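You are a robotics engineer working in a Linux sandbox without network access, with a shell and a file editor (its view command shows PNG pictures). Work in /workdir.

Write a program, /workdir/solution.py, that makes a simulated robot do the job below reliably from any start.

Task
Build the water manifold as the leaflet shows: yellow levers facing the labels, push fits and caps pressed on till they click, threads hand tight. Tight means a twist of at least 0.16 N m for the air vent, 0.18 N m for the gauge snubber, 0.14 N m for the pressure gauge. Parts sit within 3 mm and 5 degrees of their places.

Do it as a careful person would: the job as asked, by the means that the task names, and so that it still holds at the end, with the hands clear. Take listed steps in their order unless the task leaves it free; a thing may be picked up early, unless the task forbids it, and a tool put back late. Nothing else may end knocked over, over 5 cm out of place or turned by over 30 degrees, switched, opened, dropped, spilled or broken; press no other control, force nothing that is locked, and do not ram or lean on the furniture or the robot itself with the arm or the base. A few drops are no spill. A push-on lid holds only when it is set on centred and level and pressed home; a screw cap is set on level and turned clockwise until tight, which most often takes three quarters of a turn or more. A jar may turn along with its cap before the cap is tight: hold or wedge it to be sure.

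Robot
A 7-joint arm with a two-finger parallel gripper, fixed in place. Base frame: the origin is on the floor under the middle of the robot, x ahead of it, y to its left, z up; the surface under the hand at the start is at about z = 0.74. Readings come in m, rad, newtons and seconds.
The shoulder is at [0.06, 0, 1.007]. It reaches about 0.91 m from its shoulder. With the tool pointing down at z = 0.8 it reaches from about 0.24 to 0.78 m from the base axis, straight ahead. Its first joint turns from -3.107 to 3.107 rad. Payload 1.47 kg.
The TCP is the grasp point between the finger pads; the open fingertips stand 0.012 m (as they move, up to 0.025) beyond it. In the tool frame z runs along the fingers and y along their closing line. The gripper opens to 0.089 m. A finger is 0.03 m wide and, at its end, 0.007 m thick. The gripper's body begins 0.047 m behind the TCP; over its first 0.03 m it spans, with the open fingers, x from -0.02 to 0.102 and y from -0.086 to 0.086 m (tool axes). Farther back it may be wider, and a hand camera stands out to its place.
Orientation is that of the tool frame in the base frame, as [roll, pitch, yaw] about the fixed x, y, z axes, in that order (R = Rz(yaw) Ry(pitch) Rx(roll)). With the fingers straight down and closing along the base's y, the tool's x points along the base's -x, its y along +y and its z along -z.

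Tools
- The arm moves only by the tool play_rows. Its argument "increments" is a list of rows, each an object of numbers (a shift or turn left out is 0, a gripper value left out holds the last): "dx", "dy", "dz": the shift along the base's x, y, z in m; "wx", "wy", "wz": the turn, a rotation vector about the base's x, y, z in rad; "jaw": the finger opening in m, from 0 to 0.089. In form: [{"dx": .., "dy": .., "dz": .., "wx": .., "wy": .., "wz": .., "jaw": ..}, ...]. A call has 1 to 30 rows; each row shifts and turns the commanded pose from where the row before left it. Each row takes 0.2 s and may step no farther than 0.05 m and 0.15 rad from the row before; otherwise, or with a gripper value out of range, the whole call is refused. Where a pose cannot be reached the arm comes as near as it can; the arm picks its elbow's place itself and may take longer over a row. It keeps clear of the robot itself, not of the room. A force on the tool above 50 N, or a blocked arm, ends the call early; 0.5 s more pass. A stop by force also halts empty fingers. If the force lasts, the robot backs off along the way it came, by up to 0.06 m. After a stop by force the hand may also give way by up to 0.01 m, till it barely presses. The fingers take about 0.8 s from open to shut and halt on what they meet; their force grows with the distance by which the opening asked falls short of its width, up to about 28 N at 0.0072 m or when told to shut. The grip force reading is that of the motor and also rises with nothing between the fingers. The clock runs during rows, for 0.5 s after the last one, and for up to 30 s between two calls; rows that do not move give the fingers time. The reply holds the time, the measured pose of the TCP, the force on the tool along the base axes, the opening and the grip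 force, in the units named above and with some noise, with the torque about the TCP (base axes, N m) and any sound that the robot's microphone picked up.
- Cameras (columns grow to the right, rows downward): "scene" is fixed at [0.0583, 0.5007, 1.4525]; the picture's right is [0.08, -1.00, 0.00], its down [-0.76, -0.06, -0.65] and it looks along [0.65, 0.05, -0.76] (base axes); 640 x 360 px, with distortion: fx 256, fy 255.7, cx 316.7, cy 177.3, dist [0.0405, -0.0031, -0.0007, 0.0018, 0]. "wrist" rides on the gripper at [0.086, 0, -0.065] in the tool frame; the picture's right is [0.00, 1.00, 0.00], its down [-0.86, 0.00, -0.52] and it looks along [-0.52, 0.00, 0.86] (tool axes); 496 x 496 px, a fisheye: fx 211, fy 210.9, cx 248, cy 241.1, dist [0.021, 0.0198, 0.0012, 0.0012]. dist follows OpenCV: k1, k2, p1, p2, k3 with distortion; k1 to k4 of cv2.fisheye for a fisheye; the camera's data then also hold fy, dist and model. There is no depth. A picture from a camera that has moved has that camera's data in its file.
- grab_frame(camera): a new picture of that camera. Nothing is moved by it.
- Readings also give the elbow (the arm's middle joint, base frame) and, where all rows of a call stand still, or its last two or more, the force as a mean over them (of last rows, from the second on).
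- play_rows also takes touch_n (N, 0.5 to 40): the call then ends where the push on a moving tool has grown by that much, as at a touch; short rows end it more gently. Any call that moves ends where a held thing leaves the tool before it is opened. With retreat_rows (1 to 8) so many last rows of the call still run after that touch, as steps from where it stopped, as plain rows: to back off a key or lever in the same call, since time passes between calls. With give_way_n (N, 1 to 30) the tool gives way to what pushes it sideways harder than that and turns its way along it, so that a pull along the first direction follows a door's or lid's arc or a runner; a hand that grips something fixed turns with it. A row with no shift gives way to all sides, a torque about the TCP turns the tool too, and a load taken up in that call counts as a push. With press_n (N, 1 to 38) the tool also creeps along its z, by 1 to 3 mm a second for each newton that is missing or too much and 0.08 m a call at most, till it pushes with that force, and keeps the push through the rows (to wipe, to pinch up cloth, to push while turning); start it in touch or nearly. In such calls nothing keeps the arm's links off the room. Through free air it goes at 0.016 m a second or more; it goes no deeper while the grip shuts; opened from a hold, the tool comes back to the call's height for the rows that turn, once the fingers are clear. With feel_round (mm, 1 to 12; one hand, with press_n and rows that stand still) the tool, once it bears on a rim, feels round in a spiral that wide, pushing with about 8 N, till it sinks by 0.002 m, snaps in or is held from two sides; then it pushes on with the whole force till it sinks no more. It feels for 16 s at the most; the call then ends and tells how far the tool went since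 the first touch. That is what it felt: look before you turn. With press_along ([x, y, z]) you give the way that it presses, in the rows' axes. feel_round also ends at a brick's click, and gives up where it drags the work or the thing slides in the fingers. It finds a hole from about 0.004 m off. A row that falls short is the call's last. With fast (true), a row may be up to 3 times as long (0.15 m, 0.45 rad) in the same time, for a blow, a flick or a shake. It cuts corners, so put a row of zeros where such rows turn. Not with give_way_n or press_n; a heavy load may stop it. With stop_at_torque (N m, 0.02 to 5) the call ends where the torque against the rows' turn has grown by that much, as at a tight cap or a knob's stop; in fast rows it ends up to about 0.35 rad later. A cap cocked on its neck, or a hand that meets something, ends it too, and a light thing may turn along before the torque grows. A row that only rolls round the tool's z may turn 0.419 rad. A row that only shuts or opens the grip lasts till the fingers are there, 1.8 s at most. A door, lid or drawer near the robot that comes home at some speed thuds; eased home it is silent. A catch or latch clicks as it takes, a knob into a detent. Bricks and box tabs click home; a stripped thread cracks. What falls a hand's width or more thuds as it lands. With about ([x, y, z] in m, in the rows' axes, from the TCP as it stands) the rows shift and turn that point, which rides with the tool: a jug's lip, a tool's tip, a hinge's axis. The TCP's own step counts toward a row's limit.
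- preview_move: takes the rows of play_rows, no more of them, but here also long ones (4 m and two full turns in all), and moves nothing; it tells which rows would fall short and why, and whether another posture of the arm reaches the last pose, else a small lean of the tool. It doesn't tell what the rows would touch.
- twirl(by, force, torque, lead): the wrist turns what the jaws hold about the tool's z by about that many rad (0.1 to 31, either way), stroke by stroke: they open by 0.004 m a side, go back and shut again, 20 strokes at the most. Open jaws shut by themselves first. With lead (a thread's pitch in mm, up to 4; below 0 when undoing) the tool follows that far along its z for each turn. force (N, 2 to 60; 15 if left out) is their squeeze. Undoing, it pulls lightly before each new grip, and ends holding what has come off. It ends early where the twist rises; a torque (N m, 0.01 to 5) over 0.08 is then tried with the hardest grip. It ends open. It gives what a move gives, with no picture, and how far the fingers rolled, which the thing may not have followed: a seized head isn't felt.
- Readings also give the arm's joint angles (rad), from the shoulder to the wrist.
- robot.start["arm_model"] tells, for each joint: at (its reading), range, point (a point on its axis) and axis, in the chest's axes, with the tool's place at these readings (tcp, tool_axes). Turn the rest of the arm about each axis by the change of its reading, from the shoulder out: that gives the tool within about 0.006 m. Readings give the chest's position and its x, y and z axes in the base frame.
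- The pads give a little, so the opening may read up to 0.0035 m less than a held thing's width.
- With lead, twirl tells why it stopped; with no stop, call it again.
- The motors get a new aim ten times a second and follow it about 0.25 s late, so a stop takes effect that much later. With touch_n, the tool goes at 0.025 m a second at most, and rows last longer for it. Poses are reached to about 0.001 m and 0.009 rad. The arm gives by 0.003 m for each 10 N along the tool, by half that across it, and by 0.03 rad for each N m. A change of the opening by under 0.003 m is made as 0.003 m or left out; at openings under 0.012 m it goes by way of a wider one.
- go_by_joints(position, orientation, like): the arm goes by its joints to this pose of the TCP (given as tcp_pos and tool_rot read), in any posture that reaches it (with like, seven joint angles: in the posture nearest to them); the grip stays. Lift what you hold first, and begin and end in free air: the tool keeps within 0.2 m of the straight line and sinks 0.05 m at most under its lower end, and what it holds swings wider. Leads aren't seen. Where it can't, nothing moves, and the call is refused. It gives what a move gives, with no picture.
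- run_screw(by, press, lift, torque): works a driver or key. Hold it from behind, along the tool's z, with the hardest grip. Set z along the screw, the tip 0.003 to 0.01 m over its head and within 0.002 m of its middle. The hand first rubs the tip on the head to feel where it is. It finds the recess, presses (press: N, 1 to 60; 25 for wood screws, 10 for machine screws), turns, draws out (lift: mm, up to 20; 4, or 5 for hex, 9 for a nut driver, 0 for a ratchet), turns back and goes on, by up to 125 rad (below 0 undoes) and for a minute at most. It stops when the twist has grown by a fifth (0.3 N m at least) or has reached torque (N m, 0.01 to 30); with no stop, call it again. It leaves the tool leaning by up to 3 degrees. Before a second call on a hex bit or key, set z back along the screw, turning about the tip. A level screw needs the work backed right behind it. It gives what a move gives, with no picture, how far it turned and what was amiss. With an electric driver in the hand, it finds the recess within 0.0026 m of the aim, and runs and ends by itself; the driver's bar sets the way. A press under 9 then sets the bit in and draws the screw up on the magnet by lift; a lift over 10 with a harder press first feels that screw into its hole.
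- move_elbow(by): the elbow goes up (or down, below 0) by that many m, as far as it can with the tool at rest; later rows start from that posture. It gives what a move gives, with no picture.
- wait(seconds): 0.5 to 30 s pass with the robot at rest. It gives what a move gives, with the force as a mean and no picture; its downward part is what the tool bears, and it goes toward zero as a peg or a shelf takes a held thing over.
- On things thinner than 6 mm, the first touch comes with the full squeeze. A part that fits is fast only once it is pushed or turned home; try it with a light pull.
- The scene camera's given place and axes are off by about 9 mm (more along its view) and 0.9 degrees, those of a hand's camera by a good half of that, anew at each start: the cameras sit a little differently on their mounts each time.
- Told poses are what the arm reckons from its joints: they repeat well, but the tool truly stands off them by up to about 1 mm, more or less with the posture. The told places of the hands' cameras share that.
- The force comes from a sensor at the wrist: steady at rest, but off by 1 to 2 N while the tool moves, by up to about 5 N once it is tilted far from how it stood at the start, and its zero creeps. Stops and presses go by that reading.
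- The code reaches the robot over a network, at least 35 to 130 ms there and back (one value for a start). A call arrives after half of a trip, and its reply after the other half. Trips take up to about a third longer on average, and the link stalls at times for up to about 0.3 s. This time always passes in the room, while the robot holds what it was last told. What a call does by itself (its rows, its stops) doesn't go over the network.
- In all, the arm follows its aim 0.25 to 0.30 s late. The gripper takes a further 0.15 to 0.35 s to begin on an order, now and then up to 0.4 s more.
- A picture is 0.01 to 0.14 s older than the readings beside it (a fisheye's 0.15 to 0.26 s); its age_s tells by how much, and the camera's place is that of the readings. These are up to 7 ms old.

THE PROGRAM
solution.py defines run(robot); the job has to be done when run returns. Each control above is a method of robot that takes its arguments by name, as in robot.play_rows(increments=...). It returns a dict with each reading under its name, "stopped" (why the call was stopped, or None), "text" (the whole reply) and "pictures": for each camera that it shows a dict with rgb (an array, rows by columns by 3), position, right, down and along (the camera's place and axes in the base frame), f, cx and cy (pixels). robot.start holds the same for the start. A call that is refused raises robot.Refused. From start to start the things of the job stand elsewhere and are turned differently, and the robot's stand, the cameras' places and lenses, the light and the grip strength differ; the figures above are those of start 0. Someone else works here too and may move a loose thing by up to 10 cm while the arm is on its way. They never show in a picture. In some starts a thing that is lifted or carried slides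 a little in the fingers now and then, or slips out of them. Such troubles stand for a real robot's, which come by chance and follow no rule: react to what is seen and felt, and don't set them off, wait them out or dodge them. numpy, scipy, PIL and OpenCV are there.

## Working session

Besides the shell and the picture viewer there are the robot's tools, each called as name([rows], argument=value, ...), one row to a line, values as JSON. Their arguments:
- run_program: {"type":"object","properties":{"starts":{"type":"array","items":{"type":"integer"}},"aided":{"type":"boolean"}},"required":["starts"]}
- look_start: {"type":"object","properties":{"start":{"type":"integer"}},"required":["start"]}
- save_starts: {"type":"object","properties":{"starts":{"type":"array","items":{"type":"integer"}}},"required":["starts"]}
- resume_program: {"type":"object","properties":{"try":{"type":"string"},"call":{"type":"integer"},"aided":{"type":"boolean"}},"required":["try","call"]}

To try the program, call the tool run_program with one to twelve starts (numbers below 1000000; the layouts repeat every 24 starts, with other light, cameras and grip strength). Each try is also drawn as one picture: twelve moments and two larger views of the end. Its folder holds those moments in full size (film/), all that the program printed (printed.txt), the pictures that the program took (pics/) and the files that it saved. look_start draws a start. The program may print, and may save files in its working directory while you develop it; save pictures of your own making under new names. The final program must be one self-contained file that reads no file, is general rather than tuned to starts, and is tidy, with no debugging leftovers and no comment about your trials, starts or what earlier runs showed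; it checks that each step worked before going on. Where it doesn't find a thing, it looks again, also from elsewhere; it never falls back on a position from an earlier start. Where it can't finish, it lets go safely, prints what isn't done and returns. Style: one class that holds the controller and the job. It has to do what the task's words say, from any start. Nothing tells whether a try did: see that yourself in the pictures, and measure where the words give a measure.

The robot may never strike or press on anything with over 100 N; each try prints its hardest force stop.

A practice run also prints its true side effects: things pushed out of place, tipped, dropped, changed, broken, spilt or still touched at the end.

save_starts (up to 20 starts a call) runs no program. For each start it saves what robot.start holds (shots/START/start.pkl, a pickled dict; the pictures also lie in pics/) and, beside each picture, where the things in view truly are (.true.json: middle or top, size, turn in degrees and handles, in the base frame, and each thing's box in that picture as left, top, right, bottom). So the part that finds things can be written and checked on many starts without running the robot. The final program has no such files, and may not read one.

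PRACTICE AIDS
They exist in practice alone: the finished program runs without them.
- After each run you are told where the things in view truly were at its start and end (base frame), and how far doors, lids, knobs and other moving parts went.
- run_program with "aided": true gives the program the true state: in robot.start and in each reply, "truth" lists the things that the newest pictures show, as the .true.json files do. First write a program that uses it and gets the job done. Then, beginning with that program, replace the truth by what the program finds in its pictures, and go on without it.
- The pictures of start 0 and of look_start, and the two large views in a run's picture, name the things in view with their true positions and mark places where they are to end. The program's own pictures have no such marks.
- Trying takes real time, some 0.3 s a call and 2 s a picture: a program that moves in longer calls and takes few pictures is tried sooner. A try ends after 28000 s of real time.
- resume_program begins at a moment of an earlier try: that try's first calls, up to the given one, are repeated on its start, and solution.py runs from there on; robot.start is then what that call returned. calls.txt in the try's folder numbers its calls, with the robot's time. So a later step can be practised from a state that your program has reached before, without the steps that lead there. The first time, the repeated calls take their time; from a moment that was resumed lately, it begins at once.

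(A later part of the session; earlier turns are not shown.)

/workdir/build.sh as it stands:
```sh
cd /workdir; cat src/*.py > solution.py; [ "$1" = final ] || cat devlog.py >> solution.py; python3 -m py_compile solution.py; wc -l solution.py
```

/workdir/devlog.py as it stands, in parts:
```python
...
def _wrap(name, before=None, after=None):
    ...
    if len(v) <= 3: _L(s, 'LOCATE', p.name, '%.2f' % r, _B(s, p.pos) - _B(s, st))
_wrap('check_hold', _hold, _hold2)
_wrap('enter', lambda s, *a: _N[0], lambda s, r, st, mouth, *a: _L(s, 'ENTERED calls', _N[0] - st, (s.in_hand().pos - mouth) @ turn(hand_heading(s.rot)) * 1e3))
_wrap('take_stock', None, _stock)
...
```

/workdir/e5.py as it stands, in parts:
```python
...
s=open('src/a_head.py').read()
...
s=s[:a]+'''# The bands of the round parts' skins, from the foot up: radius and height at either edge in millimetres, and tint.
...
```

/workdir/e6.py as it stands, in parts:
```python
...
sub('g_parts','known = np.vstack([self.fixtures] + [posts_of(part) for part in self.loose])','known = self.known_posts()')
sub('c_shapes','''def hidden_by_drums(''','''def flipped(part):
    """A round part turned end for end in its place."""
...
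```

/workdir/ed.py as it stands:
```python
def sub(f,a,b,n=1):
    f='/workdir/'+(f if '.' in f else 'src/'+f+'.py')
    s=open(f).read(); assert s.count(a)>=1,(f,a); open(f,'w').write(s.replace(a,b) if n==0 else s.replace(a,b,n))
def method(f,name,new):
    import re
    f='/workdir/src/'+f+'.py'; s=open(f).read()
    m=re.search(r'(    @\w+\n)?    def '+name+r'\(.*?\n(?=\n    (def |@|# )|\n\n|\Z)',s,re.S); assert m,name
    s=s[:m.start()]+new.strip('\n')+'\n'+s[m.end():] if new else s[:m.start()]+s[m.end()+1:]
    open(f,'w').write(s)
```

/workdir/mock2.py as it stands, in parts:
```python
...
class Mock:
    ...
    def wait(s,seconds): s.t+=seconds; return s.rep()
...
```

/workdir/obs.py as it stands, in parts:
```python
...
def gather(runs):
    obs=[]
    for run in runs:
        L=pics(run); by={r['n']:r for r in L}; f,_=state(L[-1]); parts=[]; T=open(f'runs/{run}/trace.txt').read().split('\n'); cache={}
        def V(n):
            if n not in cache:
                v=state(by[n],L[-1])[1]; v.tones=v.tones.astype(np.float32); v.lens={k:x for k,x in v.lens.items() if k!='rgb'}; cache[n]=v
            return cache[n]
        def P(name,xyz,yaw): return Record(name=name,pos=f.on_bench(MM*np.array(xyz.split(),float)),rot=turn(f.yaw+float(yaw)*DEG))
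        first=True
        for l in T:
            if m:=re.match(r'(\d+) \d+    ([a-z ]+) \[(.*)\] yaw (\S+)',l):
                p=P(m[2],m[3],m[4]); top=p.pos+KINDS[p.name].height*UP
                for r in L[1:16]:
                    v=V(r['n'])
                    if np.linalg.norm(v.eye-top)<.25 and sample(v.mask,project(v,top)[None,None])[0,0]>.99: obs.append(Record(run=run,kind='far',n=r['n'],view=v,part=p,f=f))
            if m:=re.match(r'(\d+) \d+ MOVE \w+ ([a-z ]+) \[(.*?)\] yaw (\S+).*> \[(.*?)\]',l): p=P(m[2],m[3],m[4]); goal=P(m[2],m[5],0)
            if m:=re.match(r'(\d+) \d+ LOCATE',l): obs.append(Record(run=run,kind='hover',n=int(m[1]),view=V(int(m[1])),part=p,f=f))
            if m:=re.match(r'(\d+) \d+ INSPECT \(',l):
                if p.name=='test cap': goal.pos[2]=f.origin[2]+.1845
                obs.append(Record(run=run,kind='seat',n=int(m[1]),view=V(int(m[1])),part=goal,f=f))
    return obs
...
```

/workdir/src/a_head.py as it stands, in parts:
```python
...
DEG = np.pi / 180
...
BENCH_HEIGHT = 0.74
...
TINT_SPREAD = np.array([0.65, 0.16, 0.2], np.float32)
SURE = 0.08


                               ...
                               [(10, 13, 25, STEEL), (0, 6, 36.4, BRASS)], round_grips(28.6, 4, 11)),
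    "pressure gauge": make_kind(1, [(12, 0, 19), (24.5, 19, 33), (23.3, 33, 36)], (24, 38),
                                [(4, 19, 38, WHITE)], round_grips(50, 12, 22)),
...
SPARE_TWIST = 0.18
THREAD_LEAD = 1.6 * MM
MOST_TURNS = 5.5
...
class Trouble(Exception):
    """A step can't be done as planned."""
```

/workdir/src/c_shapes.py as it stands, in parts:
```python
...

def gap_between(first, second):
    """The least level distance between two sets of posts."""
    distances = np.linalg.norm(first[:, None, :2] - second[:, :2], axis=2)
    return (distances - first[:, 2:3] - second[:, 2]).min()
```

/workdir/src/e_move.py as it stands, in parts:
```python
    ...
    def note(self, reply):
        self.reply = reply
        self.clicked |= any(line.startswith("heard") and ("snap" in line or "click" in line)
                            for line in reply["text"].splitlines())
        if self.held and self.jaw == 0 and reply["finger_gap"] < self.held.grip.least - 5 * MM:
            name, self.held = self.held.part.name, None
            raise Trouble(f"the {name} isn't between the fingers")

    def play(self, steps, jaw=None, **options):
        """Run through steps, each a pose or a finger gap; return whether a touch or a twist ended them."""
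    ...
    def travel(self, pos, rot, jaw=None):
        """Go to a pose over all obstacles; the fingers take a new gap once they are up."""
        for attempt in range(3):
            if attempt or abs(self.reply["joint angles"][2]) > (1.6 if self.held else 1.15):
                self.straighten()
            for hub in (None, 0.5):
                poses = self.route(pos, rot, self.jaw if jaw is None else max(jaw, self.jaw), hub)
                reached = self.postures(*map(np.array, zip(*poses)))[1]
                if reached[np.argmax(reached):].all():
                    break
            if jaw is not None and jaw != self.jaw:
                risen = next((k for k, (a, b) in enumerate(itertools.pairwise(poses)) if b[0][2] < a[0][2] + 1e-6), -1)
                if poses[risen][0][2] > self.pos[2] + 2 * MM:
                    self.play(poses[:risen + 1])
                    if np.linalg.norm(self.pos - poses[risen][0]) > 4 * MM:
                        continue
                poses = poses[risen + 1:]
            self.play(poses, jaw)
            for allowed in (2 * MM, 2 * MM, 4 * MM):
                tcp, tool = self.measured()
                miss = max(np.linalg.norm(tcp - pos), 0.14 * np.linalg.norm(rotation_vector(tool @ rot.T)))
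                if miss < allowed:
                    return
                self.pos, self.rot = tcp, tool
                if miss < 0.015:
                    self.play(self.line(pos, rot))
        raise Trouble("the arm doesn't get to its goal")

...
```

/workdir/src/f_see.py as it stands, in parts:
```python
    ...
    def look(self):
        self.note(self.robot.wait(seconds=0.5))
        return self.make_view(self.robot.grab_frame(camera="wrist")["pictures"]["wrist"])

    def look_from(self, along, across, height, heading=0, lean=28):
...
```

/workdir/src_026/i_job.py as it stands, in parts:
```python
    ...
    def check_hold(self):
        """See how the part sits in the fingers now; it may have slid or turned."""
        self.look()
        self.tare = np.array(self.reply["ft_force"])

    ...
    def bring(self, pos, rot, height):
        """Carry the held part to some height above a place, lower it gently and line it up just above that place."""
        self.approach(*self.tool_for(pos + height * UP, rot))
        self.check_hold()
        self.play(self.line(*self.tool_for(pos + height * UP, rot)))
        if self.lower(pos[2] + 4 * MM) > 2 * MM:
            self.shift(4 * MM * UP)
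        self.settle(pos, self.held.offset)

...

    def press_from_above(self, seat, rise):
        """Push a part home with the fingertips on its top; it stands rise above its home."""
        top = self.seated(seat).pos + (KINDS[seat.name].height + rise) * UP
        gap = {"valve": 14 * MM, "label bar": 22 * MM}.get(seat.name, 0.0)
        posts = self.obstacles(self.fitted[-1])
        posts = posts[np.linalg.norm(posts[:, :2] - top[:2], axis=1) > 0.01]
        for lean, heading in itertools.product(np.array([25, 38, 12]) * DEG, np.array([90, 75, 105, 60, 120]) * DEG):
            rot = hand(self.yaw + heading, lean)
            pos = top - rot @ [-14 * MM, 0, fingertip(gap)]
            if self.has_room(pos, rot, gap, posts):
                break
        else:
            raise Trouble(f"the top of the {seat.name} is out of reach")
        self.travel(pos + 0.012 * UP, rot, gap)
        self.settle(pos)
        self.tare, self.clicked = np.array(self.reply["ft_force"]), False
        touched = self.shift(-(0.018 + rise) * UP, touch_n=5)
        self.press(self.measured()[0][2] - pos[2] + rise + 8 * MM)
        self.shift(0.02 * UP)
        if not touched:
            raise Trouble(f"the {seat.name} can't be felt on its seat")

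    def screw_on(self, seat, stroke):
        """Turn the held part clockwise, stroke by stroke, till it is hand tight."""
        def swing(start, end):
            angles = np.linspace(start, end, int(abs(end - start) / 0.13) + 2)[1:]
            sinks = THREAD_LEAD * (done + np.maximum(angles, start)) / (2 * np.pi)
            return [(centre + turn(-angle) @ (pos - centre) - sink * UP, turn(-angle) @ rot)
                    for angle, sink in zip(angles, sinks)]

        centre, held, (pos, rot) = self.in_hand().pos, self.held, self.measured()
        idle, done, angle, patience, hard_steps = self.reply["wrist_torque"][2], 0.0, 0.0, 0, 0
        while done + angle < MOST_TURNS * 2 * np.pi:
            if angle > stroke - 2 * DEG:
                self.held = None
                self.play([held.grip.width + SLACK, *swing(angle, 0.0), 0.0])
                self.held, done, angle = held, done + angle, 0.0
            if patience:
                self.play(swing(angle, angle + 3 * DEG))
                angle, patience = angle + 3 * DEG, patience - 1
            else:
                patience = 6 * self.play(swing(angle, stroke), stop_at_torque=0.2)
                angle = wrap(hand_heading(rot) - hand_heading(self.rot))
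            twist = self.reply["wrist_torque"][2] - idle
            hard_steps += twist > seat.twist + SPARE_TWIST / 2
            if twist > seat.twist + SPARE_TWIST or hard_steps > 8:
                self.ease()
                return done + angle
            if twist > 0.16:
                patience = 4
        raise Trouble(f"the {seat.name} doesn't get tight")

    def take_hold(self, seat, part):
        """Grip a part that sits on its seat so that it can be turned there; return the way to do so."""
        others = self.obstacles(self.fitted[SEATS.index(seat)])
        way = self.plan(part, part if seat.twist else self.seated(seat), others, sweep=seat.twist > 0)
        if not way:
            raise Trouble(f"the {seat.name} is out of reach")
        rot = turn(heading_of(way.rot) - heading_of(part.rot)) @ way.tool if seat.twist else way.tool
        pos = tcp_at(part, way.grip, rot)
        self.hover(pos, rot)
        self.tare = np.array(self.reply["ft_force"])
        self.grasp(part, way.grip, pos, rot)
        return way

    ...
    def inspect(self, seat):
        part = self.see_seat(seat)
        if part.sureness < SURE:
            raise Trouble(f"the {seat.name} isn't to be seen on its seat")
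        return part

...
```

View /workdir/runs/027_start152/film.png

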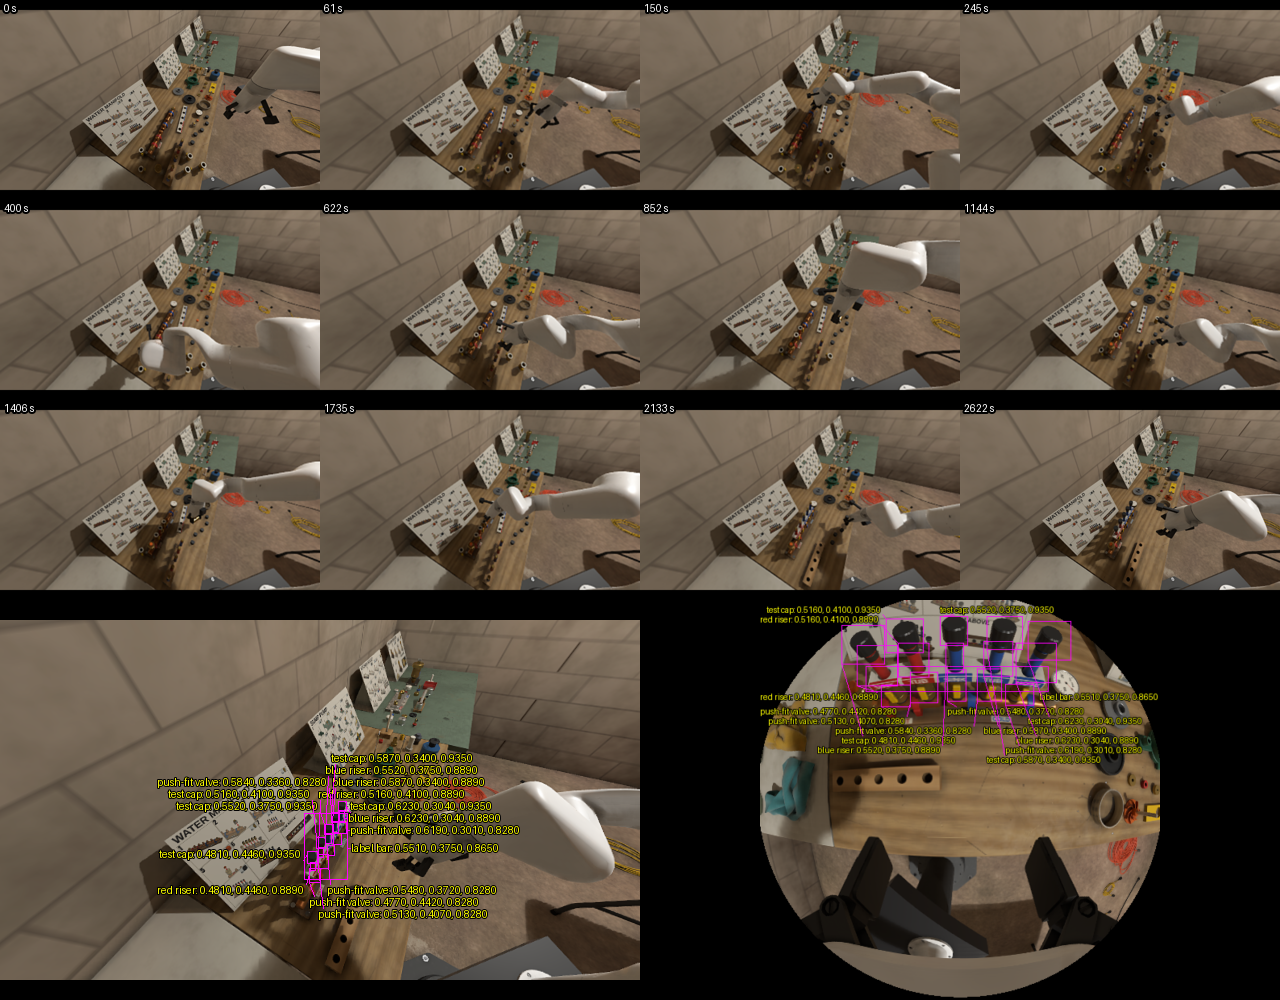

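```bash
cd /workdir && cat > tq.py <<'EOF'
# quality of each joint in a run's traces: python3 tq.py 027
import sys,re,glob
for d in sorted(glob.glob('runs/%s_start*'%sys.argv[1])):
    L=open(d+'/trace.txt').read().split('\n'); out=[]; T=[]; Fm=0; heard={}
    for l in L:
        m=re.search(r' F \[\s*(\S+)\s+(\S+)\s+(\S+?)\s*\] T (\S+)',l)
        if m: T.append(float(m[4])); Fm=max(Fm,*(abs(float(m[k])) for k in (1,2,3)))
        for h in re.findall(r"heard[^']*",l): h=re.sub(r'[\d.]+','',h)[:40]; heard[h]=heard.get(h,0)+1
        if 'SCREWED' in l: out.append('T%.2f/%.1ft'%(max(T[-6:]),float(l.split()[-1])/6.283))
        if 'press_from_above' in l: out.append('^')
        if 'take_hold' in l: out.append('h')
        if 'straighten' in l: out.append('S')
        if 'ENTERED' in l:
            n=int(re.search(r'calls (\d+)',l)[1])
            if n>22: out.append('e%d'%n)
        m=re.search(r"INSPECT \('(\w+)[ \w]*\[.*rise (\S+)', '(\S+)'\) clicked (\w+)",l)
        if m and (m[4]=='False' and m[1] not in ('gauge','pressure','air','label') or abs(float(m[2]))>1.6 or float(m[3])<.11): out.append('%s(%s,%s,%s)'%(m[1][:4],m[2],m[3],m[4][0]))
    print(d[-3:],'Fmax %.0f'%Fm,' '.join(out)); 
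    if len(sys.argv)>2: print('   ',heard)
EOF
python3 tq.py 027 1 | cut -c1-420
```

```text
144 Fmax 20 S T0.45/3.0t T0.94/3.0t T0.47/3.0t h h valv(-0.9,0.03,T) valv(-1.2,0.03,T) valv(-1.8,0.02,T) valv(-1.1,0.02,T) valv(-1.3,0.02,T) S
    {'heard: snap': 16}
145 Fmax 20 S T0.40/3.1t T0.48/3.0t T0.49/3.0t S S S valv(-0.1,0.03,T) S valv(-0.5,0.03,T) valv(-0.7,0.02,T) blue(1.9,0.13,T) valv(-1.0,0.02,T) S valv(-1.2,0.02,T) S S
    {'heard: snap': 16}
146 Fmax 20 T0.42/3.0t T0.52/3.0t T0.37/3.0t S h S valv(-1.5,0.03,T) valv(-1.1,0.03,T) valv(-1.4,0.02,T) valv(-2.0,0.03,T) S valv(-1.4,0.02,T) test(-11.1,0.02,T) S S test(-11.6,0.01,T) S
    {'heard: snap': 16, 'heard: thud': 1}
147 Fmax 20 S T0.39/3.0t T0.45/3.0t pres(-2.3,0.28,F) S T0.46/3.0t air(-2.7,0.13,F) S S vent(-2.1,0.25,T) S S S S h valv(-1.7,0.17,T) valv(-1.7,0.15,T) S S valv(-1.8,0.03,T) valv(-0.7,0.03,T) valv(-1.5,0.02,T) valv(-1.4,0.02,T) valv(-1.9,0.02,T) labe(-2.3,0.12,F) test(-2.2,0.24,T) S test(-1.7,0.27,T)
    {'heard: snap': 16}
148 Fmax 21 S T0.44/3.1t T0.94/3.0t pres(-1.9,0.29,F) T0.53/3.0t vent(-2.2,0.22,T) valv(-1.7,0.16,T) h h valv(-2.3,0.15,T) valv(-2.2,0.15,T) h valv(-2.4,0.15,T) e88 valv(-2.7,0.16,T) valv(-2.8,0.17,T) valv(-1.8,0.03,T) valv(-3.0,0.03,T) valv(-1.6,0.02,T) blue(-1.8,0.14,T) valv(-2.2,0.02,T) S valv(-2.1,0.02,T) S
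    {'heard: snap': 16}
149 Fmax 19 S T0.45/3.2t T0.53/3.0t T0.59/3.0t S S h h S h red(2.9,0.16,T) valv(0.7,0.03,T) S red(2.3,0.18,T) valv(-0.1,0.03,T) valv(-0.8,0.02,T) valv(-0.7,0.02,T) S valv(-0.9,0.02,T)
    {'heard: snap': 16}
150 Fmax 22 S T0.48/3.1t pres(-13.4,0.01,F) S T0.46/3.0t T0.59/3.0t S S h h h valv(-0.1,0.03,T) S valv(-0.2,0.03,T) valv(-0.0,0.02,T) valv(-0.3,0.02,T) S valv(-0.7,0.03,T)
    {'heard: snap': 16}
151 Fmax 20 S S gaug(-8.6,0.00,F) S S T0.47/3.0t T0.46/3.0t T0.61/3.0t h red(2.2,0.19,T) valv(-0.3,0.03,T) S valv(-0.9,0.03,T) valv(-0.0,0.03,T) blue(1.9,0.12,T) valv(0.0,0.02,T) S valv(-1.0,0.02,T) test(1.7,0.23,T)
    {'heard: snap': 16}
152 Fmax 21 S T0.48/3.0t T0.49/3.0t T0.57/3.0t S h valv(-13.6,0.01,T) S S S h valv(2.0,0.01,T) S S S red(2.4,0.18,T) valv(-0.4,0.03,T) red(2.1,0.17,T) valv(1.1,0.03,T) blue(2.2,0.13,T) valv(-0.6,0.02,T) valv(-0.1,0.02,T) blue(2.0,0.13,T) valv(-0.5,0.02,T) test(1.8,0.00,F) S S S test(1.9,0.15,T)
    {'heard: snap': 16, 'heard: thud': 1}
153 Fmax 21 S T0.47/3.0t T0.50/3.0t pres(-2.0,0.28,F) S T0.33/3.0t S valv(-1.9,0.19,T) S S S valv(-2.1,0.03,T) valv(-1.8,0.03,T) valv(-1.4,0.02,T) valv(-1.3,0.02,T) S valv(-2.1,0.02,T) labe(-2.6,0.11,F) test(-1.8,0.27,T) test(-1.9,0.27,T) S
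    {'heard: snap': 16}
154 Fmax 20 S T0.47/3.0t pres(1.0,-0.01,F) S T0.59/3.0t pres(-1.8,0.26,F) T0.33/3.0t h valv(-1.8,0.16,T) valv(-1.9,0.15,T) valv(-3.1,0.14,T) red(2.0,0.18,T) valv(-0.1,0.03,T) red(2.1,0.19,T) valv(-1.7,0.03,T) valv(-0.6,0.02,T) valv(-2.1,0.02,T) valv(-1.3,0.03,T) h valv(-1.0,0.02,T) S
    {'heard: snap': 16}
155 Fmax 22 S T0.39/3.1t pres(-16.5,0.00,F) T0.91/3.0t pres(-1.8,0.29,F) T0.70/3.0t air(-2.3,0.15,F) vent(-2.1,0.23,T) h valv(-2.4,0.15,T) valv(-2.0,0.14,T) h valv(-1.8,0.15,T) S h valv(-1.8,0.03,T) valv(-0.5,0.03,T) S valv(-2.1,0.02,T) h valv(-1.6,0.02,T) valv(-1.6,0.02,T) S valv(-0.9,0.02,T) test(-1.8,0.23,T)
    {'heard: snap': 16}
```

```bash
cd /workdir && grep -h -B9 SCREWED runs/027_start144/trace.txt | sed -n 11,20p | cut -c1-200; echo; grep -h -B7 SCREWED runs/027_start155/trace.txt | sed -n 10,26p | cut -c1-200; echo; grep -n -B100 'ENTERED calls 88' runs/027_start148/trace.txt | grep -E 'MOVE|HOLD|TRUE|touch_n|ENTERED' | cut -c1-170 | sed 's/^[0-9]*-//' | cut -c1-130; echo; grep -h "INSPECT ('label" runs/02[3457]*/trace.txt | sed 's/.*rise//' | tr '\n' ' ' | sed "s/clicked False//g"
```

```text
--
    128 341.4 15  tcp [166.4  -4.6 124.8] e [-0.2 -0.6  0.6] F [0.3 0.  0.8] T 0.0 g 49.3 j3 0.4 
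    129 344.6 13 {'stop_at_torque': 0.2} foot [163.3   0.4  85.5] e [-0.9  0.4  0.6] F [-0.4  1.   0.8] T -0.03 g 49.3 j3 -0.3 
    130 350.1 15  tcp [166.5  -4.5 123.7] e [-0.1 -0.6 -0.1] F [0.1 0.1 0.8] T 0.0 g 49.3 j3 0.5 
    131 353.3 13 {'stop_at_torque': 0.2} foot [163.5   0.9  84.5] e [-0.5  0.7 -0. ] F [-0.8  0.6  0.6] T 0.02 g 49.3 j3 -0.3 
    132 358.8 15  tcp [166.3  -4.8 123.7] e [-0.4 -0.6  0.3] F [-0.1  0.1  0.7] T 0.0 g 49.3 j3 0.4 
    133 362.4 13 {'stop_at_torque': 0.2} foot [163.5   0.4  84.5] e [-0.7  0.6  0.4] F [-0.9  0.2  0.7] T 0.08 g 49.3 j3 -0.3 ['stopped in row 13: the torque grew by the amount asked; the commanded po
    134 367.7 14  tcp [166.4  -4.4 122.9] e [-0.1 -0.4 -0.1] F [0.  0.1 0.8] T -0.02 g 49.6 j3 0.4 
    135 368.5 1  foot [164.5   0.5  84. ] e [ 0.  -0.3 -0.1] F [2.8 0.4 0.8] T 0.94 g 49.6 j3 0.4 
    136 369.3 1  foot [164.5   0.4  84. ] e [ 0. -0.  0.] F [0.6 0.3 0.8] T 0.1 g 49.6 j3 0.4 

    202 495.2 19  tcp [167.9  -3.8 124.6] e [ 0.2 -1.1  0.9] F [-0.1 -0.2  3. ] T -0.01 g 49.6 j3 0.2 
    203 499.2 17 {'stop_at_torque': 0.2} foot [163.8  -0.6  85.7] e [-0.5 -0.6  1. ] F [0.9 0.  3.1] T -0.01 g 49.6 j3 -0.8 
    204 505.5 19  tcp [167.   -2.8 123.6] e [0.3 0.2 0.5] F [ 0.4 -0.3  0.3] T 0.01 g 49.9 j3 0.2 
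    205 509.8 17 {'stop_at_torque': 0.2} foot [164.8   0.2  84.9] e [ 0.6 -0.9  0.7] F [ 0.9 -1.   1.1] T 0.04 g 49.9 j3 -0.8 ['stopped in row 17: the torque grew by the amount asked; the commanded po
    206 515.9 18  tcp [167.1  -3.4 123. ] e [-0.1 -0.3  0.4] F [0.6 0.1 1. ] T 0.0 g 49.2 j3 0.2 
    207 516.7 1  foot [163.4   0.3  84.4] e [-0.1  0.3  0.2] F [2.7 1.3 0.6] T 0.91 g 49.6 j3 0.2 
    208 517.5 1  foot [163.4   0.3  84.4] e [ 0.1 -0.   0. ] F [ 0.4 -0.3  1.2] T 0.1 g 49.6 j3 0.2 
208 518 SCREWED 18.874677221909934
--
    241 621.3 19  tcp [-158.8   -2.4  113.4] e [-0.1  0.3  0.4] F [0.4 0.3 2. ] T 0.05 g 37.6 j3 0.9 
    242 625.3 17 {'stop_at_torque': 0.2} foot [-164.8   -0.1   59. ] e [ 1.1 -1.2  0.7] F [ 1.6 -1.6  2.1] T -0.06 g 37.6 j3 -1.0 
    243 631.6 19  tcp [-157.9   -2.5  112.9] e [ 0.5 -0.4  0.5] F [ 1.2 -2.1  1.7] T 0.04 g 37.6 j3 0.9 
    244 635.8 17 {'stop_at_torque': 0.2} foot [-165.6   -0.8   58.4] e [ 0.1 -1.3  0.6] F [ 0.9 -0.3  2.7] T -0.06 g 37.6 j3 -1.0 ['stopped in row 17: the torque grew by the amount asked; the commande
    245 641.4 19  tcp [-158.3   -2.6  112.5] e [ 0.2 -0.2  0.6] F [-0.1 -0.3  1.7] T 0.03 g 37.2 j3 0.9 
    246 642.2 1  foot [-166.4    0.3   58.4] e [0.1 0.4 0.6] F [1.5 2.  1.6] T 0.7 g 37.2 j3 0.9 
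    247 643.0 1  foot [-166.4    0.2   58.4] e [-0.  0.  0.] F [0.  0.4 1.9] T 0.05 g 37.2 j3 0.9 
247 643 SCREWED 18.88835722493289

    381 798.5 1 {'touch_n': 5} tcp [-218.  -222.7   71. ] e [-0.7 -0.6 -0.6] F [ 0.1  0.2 -0.3] T -0.01 g 36.8 j3 0.7 
387 812 TRUE push-fit valve off [ 0.1 -0.1 -2.8] yaw 0.0 tilt 3
387 812 HOLD valve str None foot fw 0.7 up 0.3 tilt 0.1 yaw -0.0
    389 814.4 1 {'touch_n': 4} foot [97.8  0.3 80.8] e [ 0.1 -0.1  0.3] F [0.  0.2 0. ] T 0.01 g 26.0 j3 -0.1 
    391 816.5 1 {'touch_n': 4} foot [96.6  0.7 75.3] e [-0.1  0.5 17.3] F [0.7 1.2 0.7] T 0.01 g 26.0 j3 -0.1 ["stopped in row 1: 
    400 824.5 1 {'touch_n': 4} foot [96.6 -0.2 75.5] e [ 0.5  0.4 17.1] F [1.3 1.2 0.3] T 0.01 g 26.0 j3 -0.1 ["stopped in row 1: 
    408 831.3 1 {'touch_n': 4} foot [97.4  1.2 79. ] e [-0.2 -0.1 20.5] F [ 0.   0.3 -0.2] T 0.01 g 26.0 j3 -0.1 ["stopped in row 
    419 840.7 1 {'touch_n': 4} foot [97.4 -1.  78.8] e [-0.6  0.2 21.6] F [-0.1  0.9  0.3] T 0.01 g 26.0 j3 -0.1 ["stopped in row 
    430 850.5 1 {'touch_n': 4} foot [95.6 -1.  78.1] e [ 0.1 -0.8 20. ] F [ 0.3 -0.9 -0.4] T -0.01 g 26.0 j3 -0.1 ["stopped in row
    440 859.0 1 {'touch_n': 4} foot [99.3  0.7 80.8] e [ 0.4 -0.3 23.9] F [0.4 0.  0. ] T 0.02 g 26.0 j3 -0.1 ["stopped in row 1: 
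    450 867.5 1 {'touch_n': 4} foot [95.9  1.8 78.8] e [ 0.3  0.1 20.5] F [ 0.1 -0.8  0.3] T 0.0 g 26.0 j3 -0.1 ["stopped in row 1
    459 875.3 1 {'touch_n': 4} foot [95.9 -3.5 80.6] e [-0.4 -0.  22.9] F [-0.5 -0.3  1.2] T 0.01 g 26.0 j3 -0.1 ["stopped in row 
    467 882.5 1 {'touch_n': 4} foot [97.   1.4 74.1] e [-0.5  1.  15.6] F [ 0.7  2.2 -0.6] T 0.05 g 26.0 j3 -0.1 ["stopped in row 
482:471 886 ENTERED calls 88 [ 1.5  0.5 -2.4]

 -0.4', '0.18')    -0.4', '0.28')    -0.3', '0.40')    -14.2', '0.00') clicked True   -14.1', '0.00') clicked True   -13.0', '0.00') clicked True   -14.6', '0.00') clicked True   -14.3', '0.00') clicked True   0.4', '0.11')    0.3', '0.21') clicked True   0.3', '0.21') clicked True   -0.9', '0.19')    -1.6', '0.13')    -0.6', '0.26')    -2.3', '0.12')    -1.6', '0.25')    0.8', '0.29')    -1.2', '0.26')    -1.3', '0.16')    0.2', '0.35')    -2.6', '0.11')    -0.9', '0.23')    -1.2', '0.15')   
```

```bash
cd /workdir && cat > t66.py <<'EOF'
import re,glob,numpy as np,collections,sys
D=collections.defaultdict(list)
for d in sorted(glob.glob('runs/02[3457]_start*')+glob.glob('runs/02[89]_start*')+glob.glob('runs/03*_start*')):
    L=open(d+'/trace.txt').read().split('\n'); pinch=False
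    for i,l in enumerate(L):
        if ' MOVE ' in l: pinch='PINCH' in l
        m=re.search(r'^(\d+) \d+ TRUE (.*) off \[\s*(\S+)\s+(\S+)\s+(\S+?)\s*\] yaw (\S+) tilt (\S+)',l)
        if m and not pinch:
            e=next((re.search(r'ENTERED calls (\d+)',x) for x in L[i:i+200] if 'ENTERED' in x),None)
            D[m[2].split()[-1]].append((d[5:8]+d[-4:],int(m[1]),*map(float,m.groups()[2:]),int(e[1]) if e else -1))
np.set_printoptions(precision=1,suppress=True)
for k,v in D.items():
    a=np.array([x[2:] for x in v]); med=np.median(a,0); print(k,len(v),'median',med,'mad',np.median(abs(a-med),0))
    for x in v:
        d=np.array(x[2:])-med
        if max(abs(d[:2]))>2.2 or abs(d[2])>1.6 or x[6]>3 or x[7]>30: print('    ',x)
EOF
python3 t66.py; grep -n -B100 'ENTERED calls 88' runs/027_start148/trace.txt | sed 's/^[0-9]*-//' | sed -n 5,40p | cut -c1-120
```

```text
valve 107 median [ 0.1 -0.1  0.7 -0.2  0.   9. ] mad [0.6 0.3 0.3 0.6 0.  3. ]
     ('027t148', 387, 0.1, -0.1, -2.8, 0.0, 3.0, 88)
     ('027t154', 309, -2.8, 1.3, 0.7, -3.8, 1.0, 9)
riser 83 median [  0.3  -0.2   0.  -44.4   0.    8. ] mad [0.6 0.4 0.3 1.9 0.  2. ]
     ('024rt96', 509, -2.1, -0.2, 0.5, -41.9, 0.0, 6)
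     ('024rt96', 539, -2.1, -0.7, 0.2, -42.5, 0.0, 6)
bar 24 median [-0.1  0.1 -0.1 -0.1  0.   6. ] mad [0.7 0.4 0.2 0.2 0.  0. ]
     ('024rt96', 597, 0.4, 0.2, -0.4, -0.2, 8.0, 10)
     ('025t120', 1863, 2.3, -0.5, -0.1, 0.5, 8.0, 7)
     ('025t124', 1898, -1.4, -0.1, -0.2, -0.2, 7.0, 8)
     ('027t144', 647, -0.8, -0.2, -0.4, -0.2, 8.0, 6)
     ('027t148', 703, 1.0, 0.9, -3.8, -0.4, 7.0, 7)
cap 84 median [ 0.  -0.1  0.9 34.   0.   8. ] mad [ 0.5  0.3  0.2 90.8  0.   2. ]
     ('027t152', 1263, -1.2, -0.1, 3.7, 38.5, 4.0, 8)
     ('027t153', 607, 2.4, -0.5, 0.5, 161.4, 0.0, 6)
     ('027t153', 650, 3.1, 0.1, 1.8, 48.2, 0.0, 12)
    385 810.7 3  foot [ 97.6  -0.8 106.1] e [-0.7 -0.7 -0.4] F [ 0.   0.  -1.1] T 0.01 g 26.0 j3 -0.1 
387 812 TRUE push-fit valve off [ 0.1 -0.1 -2.8] yaw 0.0 tilt 3
387 812 HOLD valve str None foot fw 0.7 up 0.3 tilt 0.1 yaw -0.0
    388 812.8 1  foot [ 97.8  -0.2 106.5] e [-0.2 -0.4 -0. ] F [-0.2  0.2 -0.2] T 0.01 g 26.0 j3 -0.1 
    389 814.4 1 {'touch_n': 4} foot [97.8  0.3 80.8] e [ 0.1 -0.1  0.3] F [0.  0.2 0. ] T 0.01 g 26.0 j3 -0.1 
    390 815.2 1  foot [97.2 -0.5 80.6] e [-0.4 -0.5  0.1] F [ 0.   0.2 -0.2] T 0.0 g 26.0 j3 -0.1 
    391 816.5 1 {'touch_n': 4} foot [96.6  0.7 75.3] e [-0.1  0.5 17.3] F [0.7 1.2 0.7] T 0.01 g 26.0 j3 -0.1 ["stopped 
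391 816 press
    392 817.3 1  foot [96.7  0.7 74.8] e [-0.1  0.3  2.7] F [-0.8 -0.3  4.3] T -0.01 g 26.0 j3 -0.1 
    393 818.2 1  foot [96.7  0.7 74.3] e [0.  0.3 4. ] F [-0.2 -0.2  5.1] T 0.0 g 26.0 j3 -0.1 
    394 819.0 1  foot [96.7  0.9 73.8] e [0.1 0.4 5.1] F [-0.7 -0.7  7. ] T 0.0 g 26.0 j3 -0.1 
    395 819.8 1  foot [96.6  1.1 73.7] e [0.4 0.6 6.5] F [-0.7  0.   7.2] T 0.0 g 26.0 j3 -0.1 
    396 820.6 1  foot [96.6  0.9 73.7] e [-0.1 -0.1 -0. ] F [-0.1  0.4  1.6] T 0.01 g 26.0 j3 -0.1 
    397 821.5 1  foot [96.9  0.6 80.1] e [-0.1 -0.4 -0.6] F [-0.1  0.3 -0.2] T 0.01 g 26.0 j3 -0.1 
    398 822.3 1  foot [96.3 -0.  80.2] e [ 0.2  0.4 -0.5] F [0.  0.1 0.1] T 0.02 g 26.0 j3 -0.1 
    399 823.1 1  foot [96.6 -1.9 80.3] e [-0.1 -0.2 -0.4] F [-0.1  0.2  0. ] T 0.0 g 26.0 j3 -0.1 
    400 824.5 1 {'touch_n': 4} foot [96.6 -0.2 75.5] e [ 0.5  0.4 17.1] F [1.3 1.2 0.3] T 0.01 g 26.0 j3 -0.1 ["stopped 
400 824 press
    401 825.3 1  foot [96.5 -0.  74.9] e [0.2 0.8 2.6] F [0.2 0.5 3.9] T 0.02 g 26.0 j3 -0.1 
    402 826.1 1  foot [96.4 -0.1 74.5] e [0.  0.7 4.2] F [0.6 1.  5.2] T 0.01 g 26.0 j3 -0.1 
    403 827.0 1  foot [96.6 -0.3 73.9] e [-0.2  0.3  5.2] F [0.1 0.6 6.7] T 0.02 g 26.0 j3 -0.1 
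    404 827.8 1  foot [96.6 -0.3 73.5] e [-0.1  0.3  6.3] F [-1.3 -0.2  7.6] T 0.0 g 26.0 j3 -0.1 
    405 828.6 1  foot [96.6 -0.2 73.5] e [-0.1 -0.  -0. ] F [0.4 0.6 1.8] T 0.01 g 26.0 j3 -0.1 
    406 829.4 1  foot [96.2 -0.7 79.9] e [-0.5 -0.  -0.8] F [0.  0.2 0.1] T 0.0 g 26.0 j3 -0.1 
    407 830.2 1  foot [97.5  1.3 80.2] e [-0.1 -0.1 -0.5] F [ 0.   0.4 -0.1] T -0.01 g 26.0 j3 -0.1 
    408 831.3 1 {'touch_n': 4} foot [97.4  1.2 79. ] e [-0.2 -0.1 20.5] F [ 0.   0.3 -0.2] T 0.01 g 26.0 j3 -0.1 ["stopp
408 831 press
    409 832.1 1  foot [97.1  1.4 76.3] e [-0.3 -0.1  0.7] F [-0.4  1.   0.1] T 0.01 g 26.0 j3 -0.1 
    410 832.9 1  foot [96.9  1.4 75.2] e [-0.9  0.2  2.8] F [-1.5 -0.1  3.4] T 0.0 g 26.0 j3 -0.1 
    411 833.7 1  foot [97.1  1.4 74.4] e [-0.6  0.2  4.2] F [-1.6 -0.9  5.6] T 0.0 g 26.0 j3 -0.1 
    412 834.6 1  foot [97.2  1.4 74.2] e [-0.4  0.4  5.5] F [-1.6  0.   5.8] T 0.01 g 26.0 j3 -0.1 
    413 835.4 1  foot [97.   1.6 73.6] e [-0.1  0.7  6.4] F [-2.  -0.4  7.5] T 0.01 g 26.0 j3 -0.1 
    414 836.2 1  foot [97.   1.5 73.8] e [-0.5 -0.1  0.2] F [-0.7  0.5  0.7] T 0.0 g 26.0 j3 -0.1 
    415 837.0 1  foot [97.3  1.6 81. ] e [-0.3 -0.3  0.4] F [ 0.   0.2 -0.1] T 0.01 g 26.0 j3 -0.1 
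    416 837.9 1  foot [97.9 -0.2 81.3] e [-0.2 -0.2  0.7] F [-0.3  0.2 -0.1] T 0.0 g 26.0 j3 -0.1 
    417 838.7 1  foot [98.1 -0.3 81.2] e [0.3 0.2 0.6] F [-0.1  0.3  0. ] T 0.0 g 26.0 j3 -0.1 
```

```bash
cd /workdir && for f in runs/02[1-7]_start*/trace.txt; do grep -B1 "left the tool" $f | grep "left the tool" | sed "s|^|${f:5:12} |" | cut -c1-200; done | sed 's/ e \[.*g / g /' ; grep -h "TROUBLE in pick" runs/02[1-7]_start*/trace.txt | cut -d' ' -f6- | sort | uniq -c
```

```text
021_start50/     291 655.5 28  foot [ -29.  -217.7   72.3] g left the tool; the commanded pose is now th
021_start52/     56 114.5 19  foot [-135.8   53.    76.3] g left the tool; the commanded pose is now the 
024_start100     206 554.4 10  foot [-121.   -10.7  137.2] g left the tool; the commanded pose is now the meas
024_start98/     336 721.5 11  foot [-21.4 -46.  135.2] g left the tool; the commanded pose is 
024_start99/     59 132.3 15  foot [ 222.9 -172.2   71.5] g left the tool; the commanded pose is now t
025_start121     473 1069.8 16  foot [-54.7  -2.3 134.6] g left the tool; the commanded pose
025_start122     107 252.0 4  foot [ 205.  -186.    71.9] g left the tool; the commanded pose is now the measu
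025_start122     2610 5111.1 12  foot [ 61.4 -75.5 145.3] g 0.0 j3 0.5 ['hardest press of base, trunk or arm so far: 57 N', 'stopped in row 4: the held 
027_start146     665 1226.9 15  foot [-51.2  -1.3 229.8] g left the tool; the commanded pose is
027_start150     111 264.3 17  foot [ 251.2 -127.7   72.3] g left the tool; the commanded pose is now 
027_start152     299 681.2 17  foot [ -7.9  -8.1 135.3] g left the tool; the commanded pose is 
027_start152     570 1244.2 27  foot [ -99.1 -211.    31.9] g left the tool; the commanded pose is now
027_start152     1100 2143.1 18  foot [ 159.2 -209.7   71.4] g left the tool; the commanded pose is no
      1 the air vent isn't where it was
      2 the blue riser isn't where it was
      1 the fingers didn't get the test cap
      1 the gauge snubber isn't where it was
      2 the hand met something on its way to the air vent
      1 the hand met something on its way to the gauge snubber
      1 the hand met something on its way to the label bar
      1 the hand met something on its way to the pressure gauge
      1 the hand met something on its way to the test cap
      1 the label bar isn't where it was
      3 the pressure gauge isn't where it was
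      2 the red riser isn't where it was
      2 the test cap isn't where it was
      2 the valve isn't where it was
      1 the vent cap isn't where it was
```

```bash
cd /workdir && cp -r src src_027 && cat > /tmp/e.py <<'EOF'
import sys; sys.path.insert(0,'/workdir')
from ed import *
# finer steps at the end of a thread
sub('i_job','''                self.play(swing(angle, angle + 3 * DEG))
                angle, patience = angle + 3 * DEG, patience - 1''','''                self.play(swing(angle, angle + TWIST_STEP))
                angle, patience = angle + TWIST_STEP, patience - 1''')
sub('i_job','patience = 6 * self.play','patience = 12 * self.play')
sub('i_job','hard_steps > 8','hard_steps > 16')
sub('i_job','patience = 4\n','patience = 8\n')
sub('a_head','THREAD_LEAD =','TWIST_STEP = 1.5 * DEG\nTHREAD_LEAD =')
sub('a_head','SURE = 0.08\n','SURE, SURE_ON_SEAT = 0.08, 0.05\n')
sub('i_job','''        if part.sureness < SURE:
            raise Trouble(f"the {seat.name} isn't to be seen''','''        if part.sureness < SURE_ON_SEAT:
            raise Trouble(f"the {seat.name} isn't to be seen''')
method('i_job','check_hold','')
sub('i_job','''        self.check_hold()
''','''        self.note(self.robot.wait(seconds=0.5))
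        self.tare = np.array(self.reply["ft_force"])
''')
sub('devlog.py',"_wrap('check_hold', _hold, _hold2)\n",'')
# room helper
sub('c_shapes','''def gap_between(first, second):''','''def elbow_room(places, posts):
    """For each place, its level distance from the posts, less some allowance for the tall ones."""
    gaps = np.linalg.norm(places[..., None, :2] - posts[:, :2], axis=-1) - posts[:, 2]
    return (gaps - 0.4 * np.maximum(posts[:, 3] - BENCH_HEIGHT - 0.04, 0)).min(-1)


def gap_between(first, second):''')
EOF
python3 /tmp/e.py; grep -n "def free_spots" -A22 src/h_plan.py | head -5; sh build.sh; cat dev.py
```

```text
73:    def free_spots(self, part):
74-        """Places on the bench with much room round them and in easy reach, the best first."""
75-        grid = self.bench_grid(CELL)[::4, ::4][self.chart.inland[::4, ::4] > 0.035]
76-        posts = self.obstacles(part)
77-        length = np.linspace(-0.11, 0.11, 9) if part.name == "label bar" else [0.0]
1926 solution.py
import glob,time,sys,pickle
exec(compile(''.join(open(f).read() for f in sorted(glob.glob('/workdir/src/*.py'))),'job','exec'))
from data import *
np.set_printoptions(suppress=True,linewidth=200,precision=3)
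def blank():
    f=object.__new__(Fitter); f.mount=np.zeros(6); f.origin=np.array([0,0,.74]); f.shoulder=np.array([.06,0,1.007]); return f
def ready(k):
    L=load(k); f=blank(); f.mount,f.origin,f.yaw=pickle.load(open(f'/workdir/cal/{k}.pkl','rb'))
    return f,[f.make_view(r['pictures']['wrist']) for r in L],truth(L)
```

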